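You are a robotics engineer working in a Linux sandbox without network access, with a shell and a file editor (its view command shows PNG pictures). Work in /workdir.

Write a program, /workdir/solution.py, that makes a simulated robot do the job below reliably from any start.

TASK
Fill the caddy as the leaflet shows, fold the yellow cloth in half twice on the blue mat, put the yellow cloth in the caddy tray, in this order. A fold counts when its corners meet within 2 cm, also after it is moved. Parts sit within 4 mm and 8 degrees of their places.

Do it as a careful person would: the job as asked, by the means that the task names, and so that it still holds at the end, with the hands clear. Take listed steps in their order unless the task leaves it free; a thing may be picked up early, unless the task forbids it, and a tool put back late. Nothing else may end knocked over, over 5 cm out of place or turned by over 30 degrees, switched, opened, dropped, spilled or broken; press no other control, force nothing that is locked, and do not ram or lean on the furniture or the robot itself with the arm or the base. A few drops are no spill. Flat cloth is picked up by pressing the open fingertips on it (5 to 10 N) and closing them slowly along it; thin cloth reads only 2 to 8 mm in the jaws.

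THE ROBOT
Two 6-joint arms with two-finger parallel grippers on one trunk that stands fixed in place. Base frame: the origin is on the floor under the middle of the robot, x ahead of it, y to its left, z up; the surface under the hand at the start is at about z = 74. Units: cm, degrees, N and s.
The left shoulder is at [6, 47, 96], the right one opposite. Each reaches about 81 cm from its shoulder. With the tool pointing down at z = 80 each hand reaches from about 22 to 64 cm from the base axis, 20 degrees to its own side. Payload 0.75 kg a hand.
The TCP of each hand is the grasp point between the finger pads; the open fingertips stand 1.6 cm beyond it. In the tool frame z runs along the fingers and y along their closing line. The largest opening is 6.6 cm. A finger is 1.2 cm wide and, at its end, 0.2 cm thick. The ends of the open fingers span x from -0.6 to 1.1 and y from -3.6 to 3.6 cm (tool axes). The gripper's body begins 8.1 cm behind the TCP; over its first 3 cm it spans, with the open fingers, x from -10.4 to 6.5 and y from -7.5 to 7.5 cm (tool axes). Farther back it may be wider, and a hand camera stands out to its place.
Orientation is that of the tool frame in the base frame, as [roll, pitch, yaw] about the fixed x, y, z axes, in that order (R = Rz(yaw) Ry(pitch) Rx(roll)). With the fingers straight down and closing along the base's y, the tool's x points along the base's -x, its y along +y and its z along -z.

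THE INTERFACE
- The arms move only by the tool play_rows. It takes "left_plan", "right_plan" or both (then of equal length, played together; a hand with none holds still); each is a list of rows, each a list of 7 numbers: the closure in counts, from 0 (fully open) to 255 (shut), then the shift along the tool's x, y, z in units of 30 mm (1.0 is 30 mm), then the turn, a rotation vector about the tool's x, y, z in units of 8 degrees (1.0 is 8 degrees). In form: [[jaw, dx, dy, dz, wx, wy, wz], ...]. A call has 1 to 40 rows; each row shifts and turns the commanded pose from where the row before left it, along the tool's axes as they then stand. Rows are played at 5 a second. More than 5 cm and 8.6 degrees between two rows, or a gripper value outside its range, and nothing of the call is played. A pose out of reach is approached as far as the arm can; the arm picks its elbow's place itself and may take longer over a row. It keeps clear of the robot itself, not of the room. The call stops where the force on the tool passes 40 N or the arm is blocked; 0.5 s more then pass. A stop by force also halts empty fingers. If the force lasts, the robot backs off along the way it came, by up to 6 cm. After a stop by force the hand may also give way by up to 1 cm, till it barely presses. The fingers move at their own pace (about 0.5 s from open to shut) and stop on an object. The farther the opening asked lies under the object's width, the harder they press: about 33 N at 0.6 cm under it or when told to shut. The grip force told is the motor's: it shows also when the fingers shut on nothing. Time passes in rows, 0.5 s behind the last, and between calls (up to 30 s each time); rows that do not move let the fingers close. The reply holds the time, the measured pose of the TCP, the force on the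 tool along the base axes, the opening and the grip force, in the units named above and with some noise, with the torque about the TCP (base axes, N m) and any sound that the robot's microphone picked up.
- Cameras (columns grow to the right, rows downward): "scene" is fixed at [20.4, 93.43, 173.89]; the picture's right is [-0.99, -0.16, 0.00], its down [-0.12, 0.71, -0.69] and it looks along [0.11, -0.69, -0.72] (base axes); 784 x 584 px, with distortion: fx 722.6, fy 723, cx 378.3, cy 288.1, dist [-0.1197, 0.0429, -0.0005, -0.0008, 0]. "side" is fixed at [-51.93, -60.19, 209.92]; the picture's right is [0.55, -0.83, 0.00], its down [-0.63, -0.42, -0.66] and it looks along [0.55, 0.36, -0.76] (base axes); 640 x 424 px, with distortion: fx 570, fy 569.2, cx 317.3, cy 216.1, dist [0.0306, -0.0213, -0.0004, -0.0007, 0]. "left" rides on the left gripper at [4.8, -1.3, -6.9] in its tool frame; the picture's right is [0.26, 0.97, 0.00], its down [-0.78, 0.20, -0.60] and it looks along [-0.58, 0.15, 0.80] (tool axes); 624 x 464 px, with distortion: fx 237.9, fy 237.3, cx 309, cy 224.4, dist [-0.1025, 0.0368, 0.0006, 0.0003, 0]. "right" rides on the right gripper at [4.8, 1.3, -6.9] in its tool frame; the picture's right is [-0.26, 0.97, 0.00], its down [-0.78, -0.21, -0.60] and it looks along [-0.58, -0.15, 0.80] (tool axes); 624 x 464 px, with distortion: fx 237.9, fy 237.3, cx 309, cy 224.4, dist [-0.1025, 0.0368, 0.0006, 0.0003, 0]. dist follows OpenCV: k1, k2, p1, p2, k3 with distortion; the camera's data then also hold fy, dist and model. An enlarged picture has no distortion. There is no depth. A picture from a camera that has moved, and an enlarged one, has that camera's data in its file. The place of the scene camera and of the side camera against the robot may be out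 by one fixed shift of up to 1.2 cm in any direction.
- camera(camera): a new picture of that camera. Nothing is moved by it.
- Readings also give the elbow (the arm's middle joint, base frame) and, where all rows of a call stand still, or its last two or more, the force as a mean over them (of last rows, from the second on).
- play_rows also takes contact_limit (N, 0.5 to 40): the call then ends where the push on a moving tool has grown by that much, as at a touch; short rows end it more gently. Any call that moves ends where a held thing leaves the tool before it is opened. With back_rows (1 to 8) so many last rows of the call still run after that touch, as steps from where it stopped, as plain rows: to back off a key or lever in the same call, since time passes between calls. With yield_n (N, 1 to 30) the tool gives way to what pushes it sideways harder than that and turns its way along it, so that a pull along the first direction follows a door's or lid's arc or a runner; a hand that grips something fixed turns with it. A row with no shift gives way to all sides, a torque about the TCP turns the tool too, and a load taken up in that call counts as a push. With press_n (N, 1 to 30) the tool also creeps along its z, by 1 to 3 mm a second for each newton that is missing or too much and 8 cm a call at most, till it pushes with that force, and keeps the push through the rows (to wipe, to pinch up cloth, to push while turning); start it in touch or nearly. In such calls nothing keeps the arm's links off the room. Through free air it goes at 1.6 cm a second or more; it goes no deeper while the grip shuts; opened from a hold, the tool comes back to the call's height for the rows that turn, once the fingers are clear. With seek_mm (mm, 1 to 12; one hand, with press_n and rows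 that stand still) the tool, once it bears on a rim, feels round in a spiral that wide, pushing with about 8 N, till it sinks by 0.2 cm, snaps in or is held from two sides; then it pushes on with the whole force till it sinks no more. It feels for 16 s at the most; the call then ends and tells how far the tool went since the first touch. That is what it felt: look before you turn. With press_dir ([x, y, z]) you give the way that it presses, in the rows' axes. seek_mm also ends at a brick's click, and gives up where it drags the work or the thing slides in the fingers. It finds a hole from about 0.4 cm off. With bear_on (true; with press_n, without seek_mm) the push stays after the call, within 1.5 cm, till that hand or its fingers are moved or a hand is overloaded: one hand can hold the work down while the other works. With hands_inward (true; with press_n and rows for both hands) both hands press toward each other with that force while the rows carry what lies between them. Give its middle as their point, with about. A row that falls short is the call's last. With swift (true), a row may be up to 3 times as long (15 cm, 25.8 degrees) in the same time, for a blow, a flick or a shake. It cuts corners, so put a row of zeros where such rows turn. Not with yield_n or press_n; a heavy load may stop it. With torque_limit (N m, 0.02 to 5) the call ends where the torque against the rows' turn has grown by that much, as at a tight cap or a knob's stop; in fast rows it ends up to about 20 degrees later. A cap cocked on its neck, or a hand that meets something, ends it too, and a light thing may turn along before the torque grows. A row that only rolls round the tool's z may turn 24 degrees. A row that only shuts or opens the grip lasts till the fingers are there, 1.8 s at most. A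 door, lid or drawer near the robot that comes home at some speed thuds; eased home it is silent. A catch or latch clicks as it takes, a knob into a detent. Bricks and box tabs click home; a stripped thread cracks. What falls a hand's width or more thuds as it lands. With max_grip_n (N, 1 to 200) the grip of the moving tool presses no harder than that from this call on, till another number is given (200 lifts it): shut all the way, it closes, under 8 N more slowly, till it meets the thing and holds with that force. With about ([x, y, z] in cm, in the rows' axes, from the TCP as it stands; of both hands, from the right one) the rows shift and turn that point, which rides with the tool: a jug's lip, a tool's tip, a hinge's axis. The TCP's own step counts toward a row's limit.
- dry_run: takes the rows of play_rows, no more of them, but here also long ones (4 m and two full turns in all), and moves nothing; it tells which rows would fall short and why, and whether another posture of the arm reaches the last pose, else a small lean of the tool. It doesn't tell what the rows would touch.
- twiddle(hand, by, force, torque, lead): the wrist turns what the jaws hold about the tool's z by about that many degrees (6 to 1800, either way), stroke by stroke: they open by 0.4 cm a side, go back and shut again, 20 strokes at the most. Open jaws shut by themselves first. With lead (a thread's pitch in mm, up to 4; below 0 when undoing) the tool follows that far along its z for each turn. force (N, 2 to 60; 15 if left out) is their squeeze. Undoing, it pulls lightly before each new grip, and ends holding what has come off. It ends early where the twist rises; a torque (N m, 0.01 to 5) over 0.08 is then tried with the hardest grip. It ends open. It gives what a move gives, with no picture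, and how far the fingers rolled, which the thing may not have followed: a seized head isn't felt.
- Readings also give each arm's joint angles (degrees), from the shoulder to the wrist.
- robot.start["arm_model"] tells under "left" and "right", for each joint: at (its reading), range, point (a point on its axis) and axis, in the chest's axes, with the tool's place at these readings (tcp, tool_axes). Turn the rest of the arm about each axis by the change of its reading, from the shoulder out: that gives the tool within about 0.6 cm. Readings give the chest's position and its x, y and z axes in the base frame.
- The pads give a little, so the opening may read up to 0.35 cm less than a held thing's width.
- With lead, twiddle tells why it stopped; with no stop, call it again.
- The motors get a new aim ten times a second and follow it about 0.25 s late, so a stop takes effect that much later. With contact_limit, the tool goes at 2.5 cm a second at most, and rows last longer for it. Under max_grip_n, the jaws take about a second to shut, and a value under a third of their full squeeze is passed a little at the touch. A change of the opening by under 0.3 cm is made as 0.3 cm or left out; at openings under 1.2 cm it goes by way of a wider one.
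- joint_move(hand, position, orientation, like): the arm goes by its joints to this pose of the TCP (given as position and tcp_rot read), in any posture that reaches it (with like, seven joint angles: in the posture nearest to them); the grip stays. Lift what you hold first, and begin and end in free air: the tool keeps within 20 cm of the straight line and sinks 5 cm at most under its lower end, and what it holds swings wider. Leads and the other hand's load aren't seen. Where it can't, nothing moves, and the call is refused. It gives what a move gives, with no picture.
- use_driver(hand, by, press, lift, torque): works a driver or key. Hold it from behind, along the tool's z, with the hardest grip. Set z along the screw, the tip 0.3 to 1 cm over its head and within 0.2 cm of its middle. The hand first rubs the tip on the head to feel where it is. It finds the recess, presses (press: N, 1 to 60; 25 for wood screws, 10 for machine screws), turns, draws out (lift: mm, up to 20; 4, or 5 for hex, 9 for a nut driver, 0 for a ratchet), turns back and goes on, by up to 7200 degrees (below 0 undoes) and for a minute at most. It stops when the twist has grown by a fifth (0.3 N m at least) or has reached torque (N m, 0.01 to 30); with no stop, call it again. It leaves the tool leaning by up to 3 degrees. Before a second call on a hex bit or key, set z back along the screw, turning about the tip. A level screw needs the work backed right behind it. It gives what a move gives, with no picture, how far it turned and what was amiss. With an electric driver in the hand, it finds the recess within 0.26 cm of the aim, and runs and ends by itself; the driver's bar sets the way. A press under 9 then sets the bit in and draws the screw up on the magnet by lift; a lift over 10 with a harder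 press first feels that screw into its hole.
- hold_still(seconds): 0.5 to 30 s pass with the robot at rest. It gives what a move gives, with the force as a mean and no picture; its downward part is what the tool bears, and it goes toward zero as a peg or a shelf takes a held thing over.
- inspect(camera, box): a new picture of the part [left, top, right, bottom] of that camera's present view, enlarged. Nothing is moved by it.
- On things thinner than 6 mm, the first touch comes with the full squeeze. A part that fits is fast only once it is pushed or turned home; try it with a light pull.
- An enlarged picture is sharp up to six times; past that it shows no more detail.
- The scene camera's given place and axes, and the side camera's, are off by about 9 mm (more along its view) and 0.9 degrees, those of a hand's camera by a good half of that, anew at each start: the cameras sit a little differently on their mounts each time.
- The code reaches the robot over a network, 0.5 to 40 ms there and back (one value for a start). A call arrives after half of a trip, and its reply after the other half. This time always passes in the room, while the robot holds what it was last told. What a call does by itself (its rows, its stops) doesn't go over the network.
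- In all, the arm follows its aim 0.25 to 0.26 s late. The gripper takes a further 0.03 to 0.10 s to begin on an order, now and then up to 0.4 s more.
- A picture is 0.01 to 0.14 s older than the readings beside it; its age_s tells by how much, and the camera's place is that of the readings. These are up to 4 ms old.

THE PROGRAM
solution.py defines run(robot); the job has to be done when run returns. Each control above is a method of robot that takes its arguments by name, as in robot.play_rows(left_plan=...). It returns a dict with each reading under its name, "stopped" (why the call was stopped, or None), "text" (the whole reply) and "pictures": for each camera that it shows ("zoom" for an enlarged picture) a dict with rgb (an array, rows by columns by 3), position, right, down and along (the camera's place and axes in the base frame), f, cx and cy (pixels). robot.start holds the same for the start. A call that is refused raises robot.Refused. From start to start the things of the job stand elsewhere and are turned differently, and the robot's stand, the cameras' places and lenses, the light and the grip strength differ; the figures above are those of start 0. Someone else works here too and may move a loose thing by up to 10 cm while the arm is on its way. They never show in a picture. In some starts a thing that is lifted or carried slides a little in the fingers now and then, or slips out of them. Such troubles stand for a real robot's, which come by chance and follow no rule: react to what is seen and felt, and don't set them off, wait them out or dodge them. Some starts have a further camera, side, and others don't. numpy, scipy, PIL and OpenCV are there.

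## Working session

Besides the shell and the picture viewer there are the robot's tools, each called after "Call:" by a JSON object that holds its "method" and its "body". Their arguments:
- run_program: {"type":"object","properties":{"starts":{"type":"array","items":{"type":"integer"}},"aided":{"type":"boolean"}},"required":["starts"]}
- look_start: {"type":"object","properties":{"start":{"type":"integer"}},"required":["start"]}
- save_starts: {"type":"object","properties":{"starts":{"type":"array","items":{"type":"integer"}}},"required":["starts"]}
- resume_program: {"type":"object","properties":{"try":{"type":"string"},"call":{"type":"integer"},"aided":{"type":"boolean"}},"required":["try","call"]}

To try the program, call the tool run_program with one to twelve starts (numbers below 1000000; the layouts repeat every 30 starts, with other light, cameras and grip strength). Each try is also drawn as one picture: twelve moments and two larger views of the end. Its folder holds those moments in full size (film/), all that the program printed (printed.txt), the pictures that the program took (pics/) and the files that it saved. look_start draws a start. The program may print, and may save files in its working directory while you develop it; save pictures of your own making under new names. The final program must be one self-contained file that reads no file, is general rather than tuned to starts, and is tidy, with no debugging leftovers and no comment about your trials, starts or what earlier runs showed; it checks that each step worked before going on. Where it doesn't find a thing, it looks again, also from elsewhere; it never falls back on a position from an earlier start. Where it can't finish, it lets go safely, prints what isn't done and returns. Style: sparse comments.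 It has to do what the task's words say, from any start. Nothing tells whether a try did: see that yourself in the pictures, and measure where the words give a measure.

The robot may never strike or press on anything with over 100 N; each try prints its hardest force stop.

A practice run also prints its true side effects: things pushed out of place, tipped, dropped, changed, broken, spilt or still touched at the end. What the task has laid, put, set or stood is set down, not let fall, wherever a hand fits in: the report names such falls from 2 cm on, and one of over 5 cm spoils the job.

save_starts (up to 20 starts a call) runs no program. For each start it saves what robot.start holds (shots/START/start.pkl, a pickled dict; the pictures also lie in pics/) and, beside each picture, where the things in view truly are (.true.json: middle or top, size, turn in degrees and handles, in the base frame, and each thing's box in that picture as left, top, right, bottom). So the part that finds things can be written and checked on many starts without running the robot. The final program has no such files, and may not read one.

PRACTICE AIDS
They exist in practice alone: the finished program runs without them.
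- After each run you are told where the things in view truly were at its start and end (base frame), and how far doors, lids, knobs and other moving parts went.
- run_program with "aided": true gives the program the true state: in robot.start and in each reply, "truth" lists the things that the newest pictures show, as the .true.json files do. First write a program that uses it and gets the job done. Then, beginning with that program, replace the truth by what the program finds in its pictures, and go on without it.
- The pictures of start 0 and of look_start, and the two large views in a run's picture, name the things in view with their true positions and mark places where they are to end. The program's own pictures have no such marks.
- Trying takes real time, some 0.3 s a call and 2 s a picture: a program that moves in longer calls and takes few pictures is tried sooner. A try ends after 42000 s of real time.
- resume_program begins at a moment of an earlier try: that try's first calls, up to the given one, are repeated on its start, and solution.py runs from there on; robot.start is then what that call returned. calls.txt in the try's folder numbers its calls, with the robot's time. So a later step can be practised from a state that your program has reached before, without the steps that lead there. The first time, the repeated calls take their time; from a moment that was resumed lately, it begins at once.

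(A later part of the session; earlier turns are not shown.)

View /workdir/view/a.png

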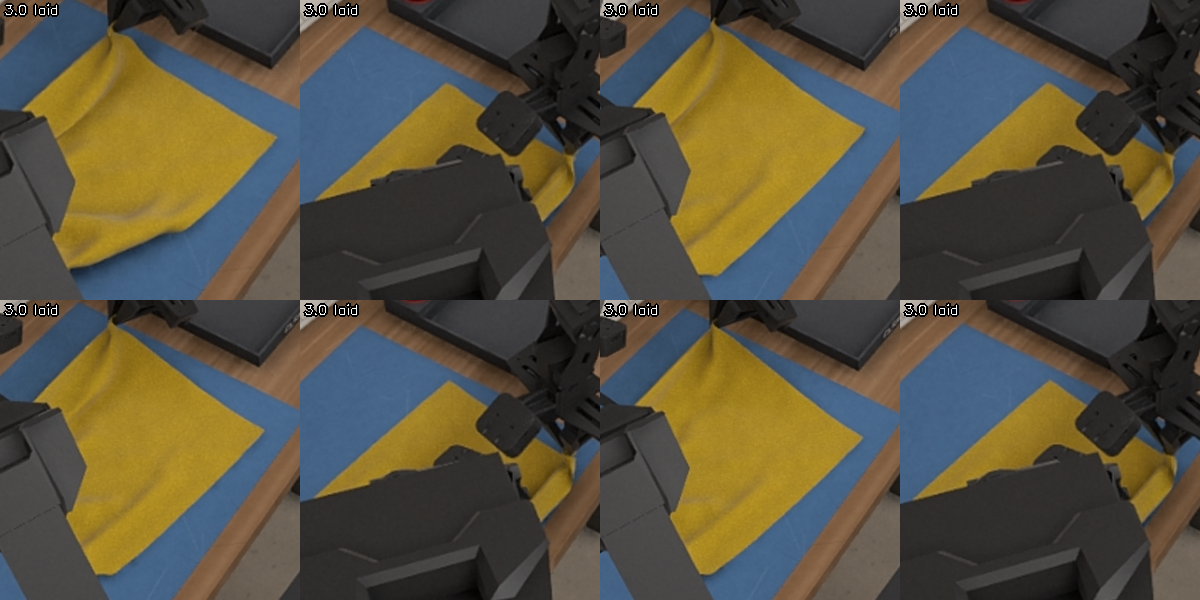

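```bash
cd /workdir && ls . src dev && wc -l src/*.py
```

```text
.:
__pycache__
dev
pics
runs
shots
solution.py
src
start0
view

dev:
bench.py
cl.py
cov.py
e1.py
e2.py
e3.py
ed.py
fric.py
hook.py
it.py
kin.py
kin2.py
lib0.py
meas1.py
mk.sh
mont.py
ms.py
off.py
pics.py
plans.py
res.py
rs.py
st.py
state.py
t1.py
t2.py
t3.py
t4.py
tg.py
trk.py
truth.py
tv.py
vw.py
x1.py
x2.py
x3.py
x4.py
x5.py
x6.py
x7.py
y1.py
y2.py
zs.py

src:
p1_core.py
p2_view.py
p3_survey.py
p4_items.py
p4b_table.py
p5_caddy.py
p6_cloth.py
p7_fold.py
  296 src/p1_core.py
  108 src/p2_view.py
  253 src/p3_survey.py
   58 src/p4_items.py
   63 src/p4b_table.py
  140 src/p5_caddy.py
  150 src/p6_cloth.py
  387 src/p7_fold.py
 1455 total
```

```bash
cd /workdir && cat src/p1_core.py
```

```text
"""Fill the caddy, fold the yellow cloth twice on the mat and lay it in the caddy's tray.

Lengths are in cm and angles in degrees. A tool pose is [x, y, z, lean_x, lean_y, spin]:
the fingers point down, are spun about the vertical and then lean toward (lean_x, lean_y).
"""
from collections import namedtuple

import cv2
import numpy as np
from scipy import ndimage
from scipy.spatial import KDTree
from scipy.spatial.transform import Rotation

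TABLE = 74.0
MAT_TOP = TABLE + 0.15
MAT_SIZE = np.array([40.0, 37.0])
MAT_COLOUR = np.float32([74, 104, 135])
CADDY_SIZE = np.array([24.0, 26.8])
WALL_TOP = TABLE + 2.2
RIM = TABLE + 3.0
FLOOR = TABLE + 0.4
WELL_ROW = 10.4

# In the leaflet's order. Each is a round body with a cap; well is its place along the caddy's row.
Item = namedtuple("Item", "name colour label width shoulder cap cap_width height well")
ITEMS = (
    Item("air duster", "red", "red", 4.4, 9.6, "red", 1.4, 11.8, -8.6),
    Item("putty pot", "green", "green", 3.8, 5.6, "green", 3.8, 5.6, -3.2),
    Item("screen spray", "teal", "teal", 3.2, 7.8, "white", 1.7, 10.6, 1.6),
    Item("swab tube", "white", "dark", 2.7, 8.1, "white", 2.7, 8.1, 5.9),
    Item("keyboard brush", "orange", "orange", 2.2, 5.4, "dark", 1.8, 7.7, 9.7),
)


class Trouble(Exception):
    """A step did not work."""


# ---------------------------------------------------------------- geometry

def norm(v):
    return np.linalg.norm(v, axis=-1)


def unit(v):
    return np.asarray(v) / np.maximum(norm(v), 1e-9)[..., None]


def heading(angle):
    return np.stack([np.cos(np.radians(angle)), np.sin(np.radians(angle))], -1)


def bearing(v):
    return np.degrees(np.arctan2(v[..., 1], v[..., 0]))


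def left_of(v):
    return np.stack([-v[..., 1], v[..., 0]], -1)


def wrap(angle, period=360):
    return (angle + period / 2) % period - period / 2


def at_height(xy, z):
    xy = np.asarray(xy, float)[..., :2]
    return np.concatenate([xy, np.broadcast_to(np.asarray(z)[..., None], xy[..., :1].shape)], -1)


def placed(place, points):
    """Points of a thing that stands at place = [x, y, yaw], in the base frame."""
    points = np.array(points, float)
    ex = heading(place[2])
    points[..., :2] = place[:2] + points[..., :1] * ex + points[..., 1:2] * left_of(ex)
    return points


def rot(vector):
    return Rotation.from_rotvec(np.radians(vector)).as_matrix()


def frame(position, axes):
    out = np.zeros(np.shape(axes)[:-2] + (4, 4))
    out[..., :3, :3], out[..., :3, 3], out[..., 3, 3] = axes, position, 1
    return out


def pose(xy, z, spin, lean=(0, 0)):
    return np.array([xy[0], xy[1], z, lean[0], lean[1], spin], float)


def shifted(tool, xy=(0, 0), z=0):
    return tool + [xy[0], xy[1], z, 0, 0, 0]


def pose_frame(tool):
    return frame(tool[:3], rot([tool[4], -tool[3], 0]) @ rot([0, 0, tool[5]]) @ np.diag([-1, 1, -1]))


def frame_pose(matrix):
    along = matrix[:3, 2]
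    lean = unit(along[:2]) * np.degrees(np.arctan2(norm(along[:2]), -along[2]))
    spin = bearing(-rot([-lean[1], lean[0], 0]) @ matrix[:3, 0])
    return np.r_[matrix[:3, 3], lean, spin]


def robust_fit(misfit, start, mean, spread, noise, rounds=6):
    """Gauss-Newton with a Gaussian prior and Cauchy weights. Gives the fit and its covariance."""
    x = np.array(start, float)
    prior = 1 / np.asarray(spread, float) ** 2
    for _ in range(rounds):
        r = misfit(x)
        slope = np.stack([(misfit(x + 1e-3 * e) - r) / 1e-3 for e in np.eye(len(x))], 1)
        step = np.zeros(len(x))
        for _ in range(4):
            left = r + slope @ step
            scale = 2 * max(noise, np.median(np.abs(left)))
            weight = 1 / (1 + (left / scale) ** 2) / noise ** 2
            normal = slope.T @ (weight[:, None] * slope) + np.diag(prior)
            step = -np.linalg.solve(normal, slope.T @ (weight * r) + prior * (x - mean))
        x += step
        if np.abs(slope @ step).max() < 0.1 * noise:
            break
    return x, np.linalg.inv(normal)


# ---------------------------------------------------------------- arms

class Arm:
    """One arm. Its poses are true ones: the readings corrected by the fitted errors."""

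    UPPER, CRANK, FORE, HAND = 30.585, 11.227, 30.0, 19.98
    OPEN = 6.6
    FRICTION = np.array([0.15, 1.0, 0.4, 0.2, 0.25, 0.15])
    # joint zeros, shift and tilt of the base, shift and turn of the camera
    ERROR_SPREAD = np.array([1, 1, 1, 3, 3, 3, .5, .5, .15, .3, .3, .6, .6, .6, .4, .4, .4])

    def __init__(self, robot, name):
        self.robot, self.name = robot, name
        self.side = 1 if name == "left" else -1
        self.shoulder = np.array([6.0, 47.0 * self.side, 96.0])
        self.error = np.zeros(len(self.ERROR_SPREAD))
        self.balance = np.ones(3, np.float32)
        self.lead = np.zeros(6)
        self.note(robot.start)
        self.opening = self.OPEN if self.grip < 5 else 0.0

    def note(self, reply):
        def read(key):
            return np.array(reply[f"{self.name}_{key}"], float)
        self.joints = np.delete(read("joint angles"), 2)
        self.joints[[0, 3, 5]] *= -self.side
        self.reading = frame(read("position"),
                             Rotation.from_euler("xyz", read("tcp_rot"), degrees=True).as_matrix())
        self.gap, self.grip, self.force = read("finger_gap"), read("grasp_force"), read("force")

    def chain(self, joints):
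        waist, upper, elbow, twist, pitch, roll = np.moveaxis(np.radians(joints), -1, 0)
        bent, fore = upper + np.radians(self.CRANK), upper + elbow
        out = self.UPPER * np.sin(bent) + self.FORE * np.sin(fore)
        up = self.UPPER * np.cos(bent) + self.FORE * np.cos(fore)
        axes = (Rotation.from_euler("ZY", np.stack([waist, fore], -1))
                * Rotation.from_euler("ZYZ", np.stack([twist, pitch, roll], -1))).as_matrix()
        wrist = self.shoulder + np.stack([out * np.cos(waist), out * np.sin(waist), up], -1)
        return frame(wrist + self.HAND * axes[..., 2], axes)

    def base(self, error):
        tilt = rot([error[9], error[10], 0])
        return frame(self.shoulder + error[6:9] - tilt @ self.shoulder, tilt)

    def corrected(self, joints, reading, error):
        return (self.base(error) @ self.chain(joints + error[:6])
                @ np.linalg.inv(self.chain(joints)) @ reading)

    def camera(self, joints, reading, error):
        return self.corrected(joints, reading, error) @ frame(error[11:14], rot(error[14:]))

    @property
    def tool(self):
        return self.corrected(self.joints, self.reading, self.error)

    @property
    def pose(self):
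        return self.unwound(frame_pose(self.tool))

    def outward(self, point):
        return unit(np.asarray(point)[..., :2] - self.shoulder[:2])

    def unwound(self, tool):
        ahead = bearing(self.outward(tool))
        return np.r_[tool[:5], ahead + wrap(tool[5] - ahead)]

    def stretch(self, tool):
        """How far the wrist is from the shoulder in this pose."""
        target = np.linalg.inv(self.base(self.error)) @ pose_frame(tool)
        return norm(target[:3, 3] - self.HAND * target[:3, 2] - self.shoulder)

    def joints_for(self, tool):
        target = np.linalg.inv(self.base(self.error)) @ pose_frame(tool)
        wrist = target[:3, 3] - self.HAND * target[:3, 2] - self.shoulder
        a, b, c = self.UPPER, self.FORE, min(norm(wrist), self.UPPER + self.FORE - 0.02)
        waist = bearing(wrist)
        upper = np.degrees(np.arctan2(norm(wrist[:2]), wrist[2])
                           - np.arccos((a * a + c * c - b * b) / (2 * a * c))) - self.CRANK
        elbow = np.degrees(np.arccos((c * c - a * a - b * b) / (2 * a * b))) + self.CRANK
        hand = rot([0, -upper - elbow, 0]) @ rot([0, 0, -waist]) @ target[:3, :3]
        twist = bearing(hand[:, 2])
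        hand = rot([0, 0, -twist]) @ hand
        pitch, roll = np.degrees(np.arctan2([hand[0, 2], hand[1, 0]], [hand[2, 2], hand[1, 1]]))
        return np.array([waist, upper, elbow, twist, pitch, roll]) - self.error[:6]

    def reaches(self, tool, stretch=59.0):
        joints = self.joints_for(tool)
        return (22 < self.stretch(tool) < stretch and 12 < joints[4] < 120
                and abs(joints[3]) < 140 and abs(joints[5]) < 165)

    def line(self, *stops, step=4.0, turn=7.0):
        """Evenly spaced poses from the present one through the stops."""
        path = [self.pose]
        for stop in stops:
            way = self.unwound(stop) - path[-1]
            count = int(max(norm(way[:3]) / step, norm(way[3:]) / turn) + 0.999)
            path += list(np.linspace(path[-1], path[-1] + way, count + 1)[1:])
        return path[1:] or path

    def aims(self, path):
        """Joint aims for a path, each running ahead by what the joint's friction holds back."""
        joints = [self.joints_for(tool) for tool in [self.pose, *path]]
        aims = [joints[0] + self.lead]
        for before, after in zip(joints, joints[1:]):
            self.lead = np.clip(self.lead + 3 * (after - before), -self.FRICTION, self.FRICTION)
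            aims.append(after + self.lead)
        return np.array(aims)

    def row(self, step=(0, 0, 0, 0, 0, 0)):
        return [float(np.clip(255 * (1 - self.opening / self.OPEN), 0, 255)), *map(float, step)]

    def play(self, rows, **options):
        reply = self.robot.play_rows(**{f"{self.name}_plan": rows}, **options)
        self.note(reply)
        return reply

    def move(self, *stops, step=4.0, turn=7.0, **options):
        return follow({self: self.line(*stops, step=step, turn=turn)}, **options)

    def swing(self, tool, wait=1):
        """Go to the pose by turning each joint evenly, so that the wrist never passes through straight."""
        start, end = self.joints_for(self.pose), self.joints_for(tool)
        joints = np.linspace(start, end, int(np.abs(end - start).max() / 8) + 2)[1:] + self.error[:6]
        return follow({self: [frame_pose(m) for m in self.base(self.error) @ self.chain(joints)]}, wait=wait)

    def settle(self, tool, within=0.12, tries=8, point=(0, 0, 0), height=None):
        """Correct until the given point of the tool is where this pose would have it."""
        for _ in range(tries):
            off = ((self.tool - pose_frame(tool)) @ [*point, 1])[:3]
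            if norm(off[:2]) < within and abs(off[2]) < (height or 2 * within):
                return True
            self.move(tool, wait=1)
        return False

    def press(self, rows, force, **options):
        down = [float(part) for part in -self.tool[2, :3]]
        return self.play(rows, press_n=force, press_dir=down, **options)

    def jaws(self, opening, rows=1, wait=2, **options):
        plan = []
        for self.opening in np.linspace(self.opening, opening, rows + 1)[1:]:
            plan.append(self.row())
        return self.play(plan + [self.row()] * wait, **options)


def steps_between(frames):
    local = np.linalg.inv(frames[:-1]) @ frames[1:]
    turns = Rotation.from_matrix(local[:, :3, :3]).as_rotvec(degrees=True)
    return np.c_[local[:, :3, 3] / 3, turns / 8]


def follow(paths, wait=0, **options):
    """Move one or both arms along paths of equal length. Gives why it stopped, or None."""
    aims = {arm: arm.aims(path) for arm, path in paths.items()}
    steps = np.array([steps_between(arm.chain(aim)) for arm, aim in aims.items()])
    sizes = np.maximum(norm(steps[..., :3]) / 1.6, norm(steps[..., 3:])) / (3 if options.get("swift") else 1)
    parts = sizes.max(0).astype(int) + 1
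    plans = {}
    for arm, aim in aims.items():
        fine = [aim[:1]] + [np.linspace(a, b, n + 1)[1:] for a, b, n in zip(aim, aim[1:], parts)]
        rows = [arm.row(step) for step in steps_between(arm.chain(np.concatenate(fine)))]
        plans[f"{arm.name}_plan"] = rows + [arm.row()] * wait
    for first in range(0, parts.sum() + wait, 40):
        reply = arm.robot.play_rows(**{k: rows[first:first + 40] for k, rows in plans.items()}, **options)
        for arm in paths:
            arm.note(reply)
        if reply["stopped"]:
            return reply["stopped"]
    return None
```

```bash
cd /workdir && cat src/p2_view.py src/p4b_table.py src/p6_cloth.py
```

```text
# ---------------------------------------------------------------- pictures

def sample(image, pixels):
    flat = np.asarray(pixels, np.float32).reshape(-1, 2)
    padded = np.resize(flat, (len(flat) // 1024 + 1, 1024, 2))
    values = cv2.remap(np.asarray(image, np.float32), padded, None, cv2.INTER_LINEAR)
    values = values.reshape((-1,) + image.shape[2:])[:len(flat)]
    return values.reshape(np.shape(pixels)[:-1] + image.shape[2:])


def disc(radius):
    y, x = np.mgrid[-int(radius):int(radius) + 1, -int(radius):int(radius) + 1]
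    return (np.hypot(x, y) <= radius).astype(np.uint8)


def grid(centre, half, cell):
    ticks = np.arange(-round(half / cell), round(half / cell) + 1) * cell
    return np.stack(np.meshgrid(centre[0] + ticks, centre[1] + ticks), -1)


class View:
    """A picture from a hand's camera."""

    def __init__(self, arm, picture):
        self.arm, self.joints = arm, arm.joints
        axes = Rotation.from_matrix(np.transpose([picture[k] for k in ("right", "down", "along")]))
        self.reading = frame(picture["position"], axes.as_matrix())
        self.mount = np.linalg.inv(arm.reading) @ self.reading
        self.focal = np.array([picture["f"], picture.get("fy", picture["f"])])
        self.centre = np.array([picture["cx"], picture["cy"]])
        self.dist = np.array(picture.get("dist", np.zeros(5)), float)
        self.raw = cv2.GaussianBlur(np.asarray(picture["rgb"], np.float32), (0, 0), 0.7)
        self.size = np.array(self.raw.shape[1::-1])
        self.masks = {}

    @property
    def rgb(self):
        return self.raw * self.arm.balance

    @property
    def frame(self):
        return self.arm.camera(self.joints, self.reading, self.arm.error)

    def project(self, points, camera=None):
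        camera = self.frame if camera is None else camera
        local = (points - camera[:3, 3]) @ camera[:3, :3]
        x, y = np.moveaxis(np.clip(local[..., :2] / np.maximum(local[..., 2:], 0.01), -4, 4), -1, 0)
        k1, k2, p1, p2 = self.dist[:4]
        r = x * x + y * y
        gain = 1 + k1 * r + k2 * r * r + 2 * (p1 * y + p2 * x)
        return np.stack([x * gain + p2 * r, y * gain + p1 * r], -1) * self.focal + self.centre

    def rays(self, pixels):
        """Undistorted directions in the camera's axes, with z = 1."""
        seen = (np.asarray(pixels, float) - self.centre) / self.focal
        rays = at_height(seen, 1.0)
        for _ in range(12):
            rays[..., :2] += 0.8 * (seen - (self.project(rays, np.eye(4)) - self.centre) / self.focal)
        return rays

    def on_level(self, pixels, z):
        camera = self.frame
        rays = self.rays(pixels) @ camera[:3, :3].T
        return (camera[:3, 3] + rays * (z - camera[2, 3]) / rays[..., 2:])[..., :2]

    def shows(self, pixels, margin=2):
        return ((pixels >= margin) & (pixels <= self.size - 1 - margin)).all(-1)

    def mask(self, colour):
        key = colour, *self.arm.balance
        if key not in self.masks:
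            self.masks[key] = self.classify(colour)
        return self.masks[key]

    def classify(self, colour):
        r, g, b = np.moveaxis(np.log(self.rgb + 8), -1, 0)
        red, blue, light = r - g, b - g, self.rgb.max(-1)
        grey = (np.abs(red - 0.08) < 0.25) & (np.abs(blue + 0.03) < 0.27)
        return {
            "blue": lambda: (blue - red > 0.4) & (red < -0.15) & (blue > 0.12),
            "wood": lambda: (red + 0.45 * blue > 0.08) & (red < 0.6) & (blue < -0.1),
            "yellow": lambda: (red + 0.42 * blue < 0.06) & (np.abs(red - 0.25) < 0.25)
            & (blue < np.where(light > 150, -0.24, -0.6)),
            "red": lambda: (red > 0.6) & (blue > -0.35),
            "green": lambda: (red < -0.12) & (blue < -0.3),
            "teal": lambda: (red < -0.35) & (np.abs(blue) < 0.25),
            "orange": lambda: (red > 0.42) & (blue < -0.48),
            "white": lambda: grey & (light > 150),
            "dark": lambda: grey & (light < 125),
        }[colour]()

    def tint(self, colour):
        return self.rgb @ np.float32({
            "red": (1, -0.5, -0.5), "green": (-0.6, 1.3, -0.7), "teal": (-1, 0.5, 0.5),
            "white": (0.2, 0.2, 0.2), "orange": (0.8, 0, -0.8)}[colour])


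def look(arm):
    return View(arm, arm.robot.camera(camera=arm.name)["pictures"][arm.name])


def facing(point, distance, spin, lean=(0, 0)):
    """The pose from which the hand's camera sees the point clear of the fingers."""
    tool = pose(point, point[2], spin, lean)
    tool[:3] -= pose_frame(tool)[:3, :3] @ [4.8 - 0.2 * distance, 0, distance - 6.9]
    return tool



# ---------------------------------------------------------------- room for the hands

def block(*spans):
    ticks = [np.linspace(low, high, int((high - low) / 1.7) + 2) for low, high in spans]
    return np.stack(np.meshgrid(*ticks), -1).reshape(-1, 3)


HAND_BODY = np.concatenate([block((-1.9, 2.4), (-7.5, 7.5), (-9.8, -7)), block((3, 6.7), (-2.4, 2.4), (-9.3, -7)),
                            block((-3.6, 2.5), (-3, 3), (-22, -10)), block((-10.6, -4), (-2.4, 2.4), (-14, -9.7))])


def hand_points(opening):
    fingers = [(x * min(0.6 + 0.42 * d, 2.8), side * (opening / 2 + y * np.clip(0.55 * d - 0.2, 0.2, 2.5)), 1.6 - d)
               for d in np.arange(0, 8.5, 0.9) for x in (-1, 0, 1) for y in (0, 1) for side in (-1, 1)]
    return np.concatenate([fingers, HAND_BODY])


def backed(tool, distance):
    return np.r_[tool[:3] - distance * pose_frame(tool)[:3, 2], tool[3:]]


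def local(place, points):
    return placed(np.array([0, 0, -place[2]]), np.asarray(points)[..., :2] - place[:2])


def outside(place, size, points):
    """How far the points lie outside a rectangle; negative inside it."""
    return (np.abs(local(place, points)) - size / 2).max(-1)


class Table:
    """Where things stand, and how much room they leave a hand."""

    def __init__(self, survey):
        self.left, self.right = survey.arms
        self.mat, self.caddy, self.spots = survey.mat, survey.caddy, {}
        for item in ITEMS:
            spot = find_item(survey.views, item, self.caddy, 42)
            if spot is not None:
                self.spots[item] = at_height(spot, TABLE)

    def well(self, item):
        return placed(self.caddy, [item.well, WELL_ROW, FLOOR])

    def room(self, arm, tool, hand, item=None):
        """Least distance from these points of the hand, and from the forearm, to all but the item."""
        matrix = pose_frame(tool)
        wrist = backed(tool, arm.HAND)[:3]
        forearm = wrist - at_height(np.outer(range(0, 25, 3), arm.outward(wrist)), 4)
        points = np.concatenate([hand @ matrix[:3, :3].T + matrix[:3, 3], forearm])
        xy, z = points[:, :2], points[:, 2]
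        back, off = local(self.caddy, xy)[:, 1], outside(self.caddy, CADDY_SIZE, xy)
        top = np.where(norm(points - tool[:3]) > 6, z - TABLE, np.inf)
        stand = np.maximum(xy[:, 0] - 18.5, z - 83)
        leaflet = np.maximum(19 + 0.5 * (z - TABLE) - back, z - 101)
        walls = np.maximum(np.abs(off + 0.25) - 0.25, z - WALL_TOP)
        wells = np.max([off, WELL_ROW - 3 - back, z - RIM], 0) + 0.7
        items = [np.maximum(norm(xy - spot[:2]) - width / 2, z - spot[2] - height)
                 for other, spot in self.spots.items() if other is not item
                 for width, height in ((other.width, other.shoulder), (other.cap_width, other.height))]
        return np.min([top, stand, leaflet, walls, wells, *items])


# ---------------------------------------------------------------- seeing and holding cloth

CLOTH = 29.3
TIP = 1.6


class Patch:
    """The cloth as it lies on the table, seen from above."""

    CELL = 0.15

    def __init__(self, views, near, level=MAT_TOP + 0.3, grounds=("blue", "wood")):
        spots = grid(near, 45, self.CELL)
        yellow, ground = np.zeros((2,) + spots.shape[:2], bool)
        for view in views:
            pixels = view.project(at_height(spots, level))
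            yellow |= sample(view.mask("yellow"), pixels) > 0.5
            ground |= sample(sum(map(view.mask, grounds)) > 0, pixels) > 0.5
        ground = cv2.morphologyEx(np.uint8(ground), cv2.MORPH_OPEN, disc(2)) > 0
        mask = ndimage.binary_fill_holes(largest(cv2.morphologyEx(np.uint8(yellow & ~ground), cv2.MORPH_CLOSE, disc(2))))
        self.points, self.area = spots[mask], mask.sum() * self.CELL ** 2
        if self.area < 15:
            raise Trouble("the cloth is not in view")
        columns, rows = cv2.findContours(np.uint8(mask), cv2.RETR_EXTERNAL, cv2.CHAIN_APPROX_NONE)[0][0][:, 0].T
        self.middle, self.rim = self.points.mean(0), spots[rows, columns]
        self.bare = cv2.dilate(np.uint8(ground), disc(5))[rows, columns] > 0
        self.tree = KDTree(self.points)

    def inward(self, point, radius=4):
        return unit(self.points[self.tree.query_ball_point(point, radius)].mean(0) - point)

    def angle(self, points, radius):
        """The angle that the cloth fills round points of its rim."""
        count = self.tree.query_ball_point(points, radius, return_length=True)
        return 360 * count * self.CELL ** 2 / (np.pi * radius ** 2)

    def farthest(self, way, near=None, span=np.inf):
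        rim = self.rim if near is None else self.rim[self.bare & (norm(self.rim - near) < span)]
        if not len(rim):
            raise Trouble("the cloth's corner is not where it was")
        return rim[rim @ unit(way) > (rim @ unit(way)).max() - 0.1].mean(0)

    def extent(self, way):
        return np.ptp(self.rim @ way)


def largest(mask):
    labels, _ = ndimage.label(mask)
    return labels == 1 + np.bincount(labels.ravel(), minlength=2)[1:].argmax()


def lowest_corner(views, grip):
    """A point a little above the lowest one of the cloth that hangs from the grip."""
    plane = grid(grip, 14, 0.3).reshape(-1, 2)
    masks = [largest(cv2.dilate(np.uint8(view.mask("yellow")), disc(2))) for view in views]
    layers = []
    for z in np.arange(max(grip[2] - 1.45 * CLOTH, RIM + 2), grip[2] - 0.35 * CLOTH, 0.3):
        spots = at_height(plane, z)
        for view, mask in zip(views, masks):
            spots = spots[sample(mask, view.project(spots)) > 0.5] if len(spots) else spots
        spots = spots[norm(spots - layers[0]) < 2.8] if layers else spots
        if len(spots):
            layers.append(np.median(spots, 0))
        if len(layers) == 6:
            break
    if not layers:
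        raise Trouble("the hanging cloth's lowest corner was not seen")
    return layers[-1]


def fingertips(arm):
    return (arm.tool @ [0, 0, TIP, 1])[:3]


def check_hold(*arms):
    for arm in arms:
        if arm.gap < 0.045:
            raise Trouble(f"the {arm.name} hand does not hold the cloth")


def hand_cloud(arm, tool):
    matrix, wrist = pose_frame(tool), backed(tool, arm.HAND)[:3]
    way = at_height(-arm.outward(wrist), 0.5)
    forearm = wrist + block((0, 12), (-3, 3), (-3, 3)) @ [way, at_height(left_of(way), 0), (0, 0, 1)]
    return np.concatenate([hand_points(arm.OPEN) @ matrix[:3, :3].T + matrix[:3, 3], forearm])


def dangling(arm, point, spin, lean=(0, 0)):
    """The pose with the fingertips at this point in the air, leaning farther out only where it must."""
    out = arm.outward(point)
    most = min(48 + 3 * (point[2] - TABLE), 90) - lean @ out
    tools = [backed(pose(point, point[2], spin, lean + tilt * out), TIP)
             for tilt in sorted(np.arange(-40, max(most, 1), 2), key=abs)]
    for tool in tools:
        if arm.reaches(tool, min(57.5 + norm(tool[3:5]) / 18, 60)):
            return tool
    tool = min(tools, key=arm.stretch)
    return shifted(tool, min(60 - arm.stretch(tool), 0) * out)


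def level(point, way, back=0):
    """The pose with level fingers that point this way, at the point or so far short of it."""
    return backed(pose(point, point[2], way, 90 * heading(way)), back)


def rolled(point, yaw, roll=0, tilt=0):
    """The pose with the fingertips on the point and the wrist rolled to the right and tilted back."""
    axes = rot([0, 0, yaw]) @ rot([roll, 0, 0]) @ rot([0, -tilt, 0]) @ np.diag([-1, 1, -1])
    return backed(frame_pose(frame(point, axes)), TIP)


def scooping(xy, z, yaw, roll, tilt):
    """The rolled pose, half open, whose lower fingertip is this high over the mat."""
    lower = rolled(at_height(xy, MAT_TOP + 0.15 + 0.5 * np.sin(np.radians(tilt)) + z), yaw, roll, tilt)
    return np.r_[(pose_frame(lower) @ [0, 1.7, 0, 1])[:3], lower[3:]]


def sweep(stops, step=3.0, wait=1):
    """Move one or both hands through their stops, keeping time with each other."""
    legs = {arm: [arm.pose, *map(arm.unwound, poses)] for arm, poses in stops.items()}
    ways = np.diff(list(legs.values()), axis=1)
    counts = np.maximum(norm(ways[..., :3]) / step, norm(ways[..., 3:]) / 7).max(0).astype(int) + 1
    if follow({arm: np.concatenate([np.linspace(a, b, n + 1)[1:] for a, b, n in zip(poses, poses[1:], counts)])
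               for arm, poses in legs.items()}, wait=wait):
        raise Trouble("a move with the cloth was stopped")


def pinch(arm, tool, give=(0, 0)):
    """Press the open fingertips down, close them along the table and lift a little."""
    sweep({arm: [shifted(tool, z=1.5)]})
    arm.settle(shifted(tool, z=0.4), 0.2, 3, height=0.4)
    arm.press([arm.row()] * 5, 5)
    mark('pressed', arm, tool=tool)  # dev
    rows = []
    for arm.opening in np.linspace(arm.opening, 0, 6)[1:]:
        rows.append(arm.row())
    if arm.press(rows + [arm.row()], 5)["stopped"]:
        arm.jaws(0)
    arm.move(shifted(arm.pose, z=1), shifted(arm.pose, give, 2.5), step=1, wait=1)
    mark('pinched', arm)  # dev


def release(*arms, opening=2.5):
    for arm in arms:
        arm.opening = opening
    sweep({arm: [arm.pose] * 2 for arm in arms})
    follow({arm: np.linspace(arm.pose, shifted(arm.pose, -2 * arm.outward(arm.pose) * (arm.stretch(arm.pose) > 58), 11), 6)[1:]
            for arm in arms})
```

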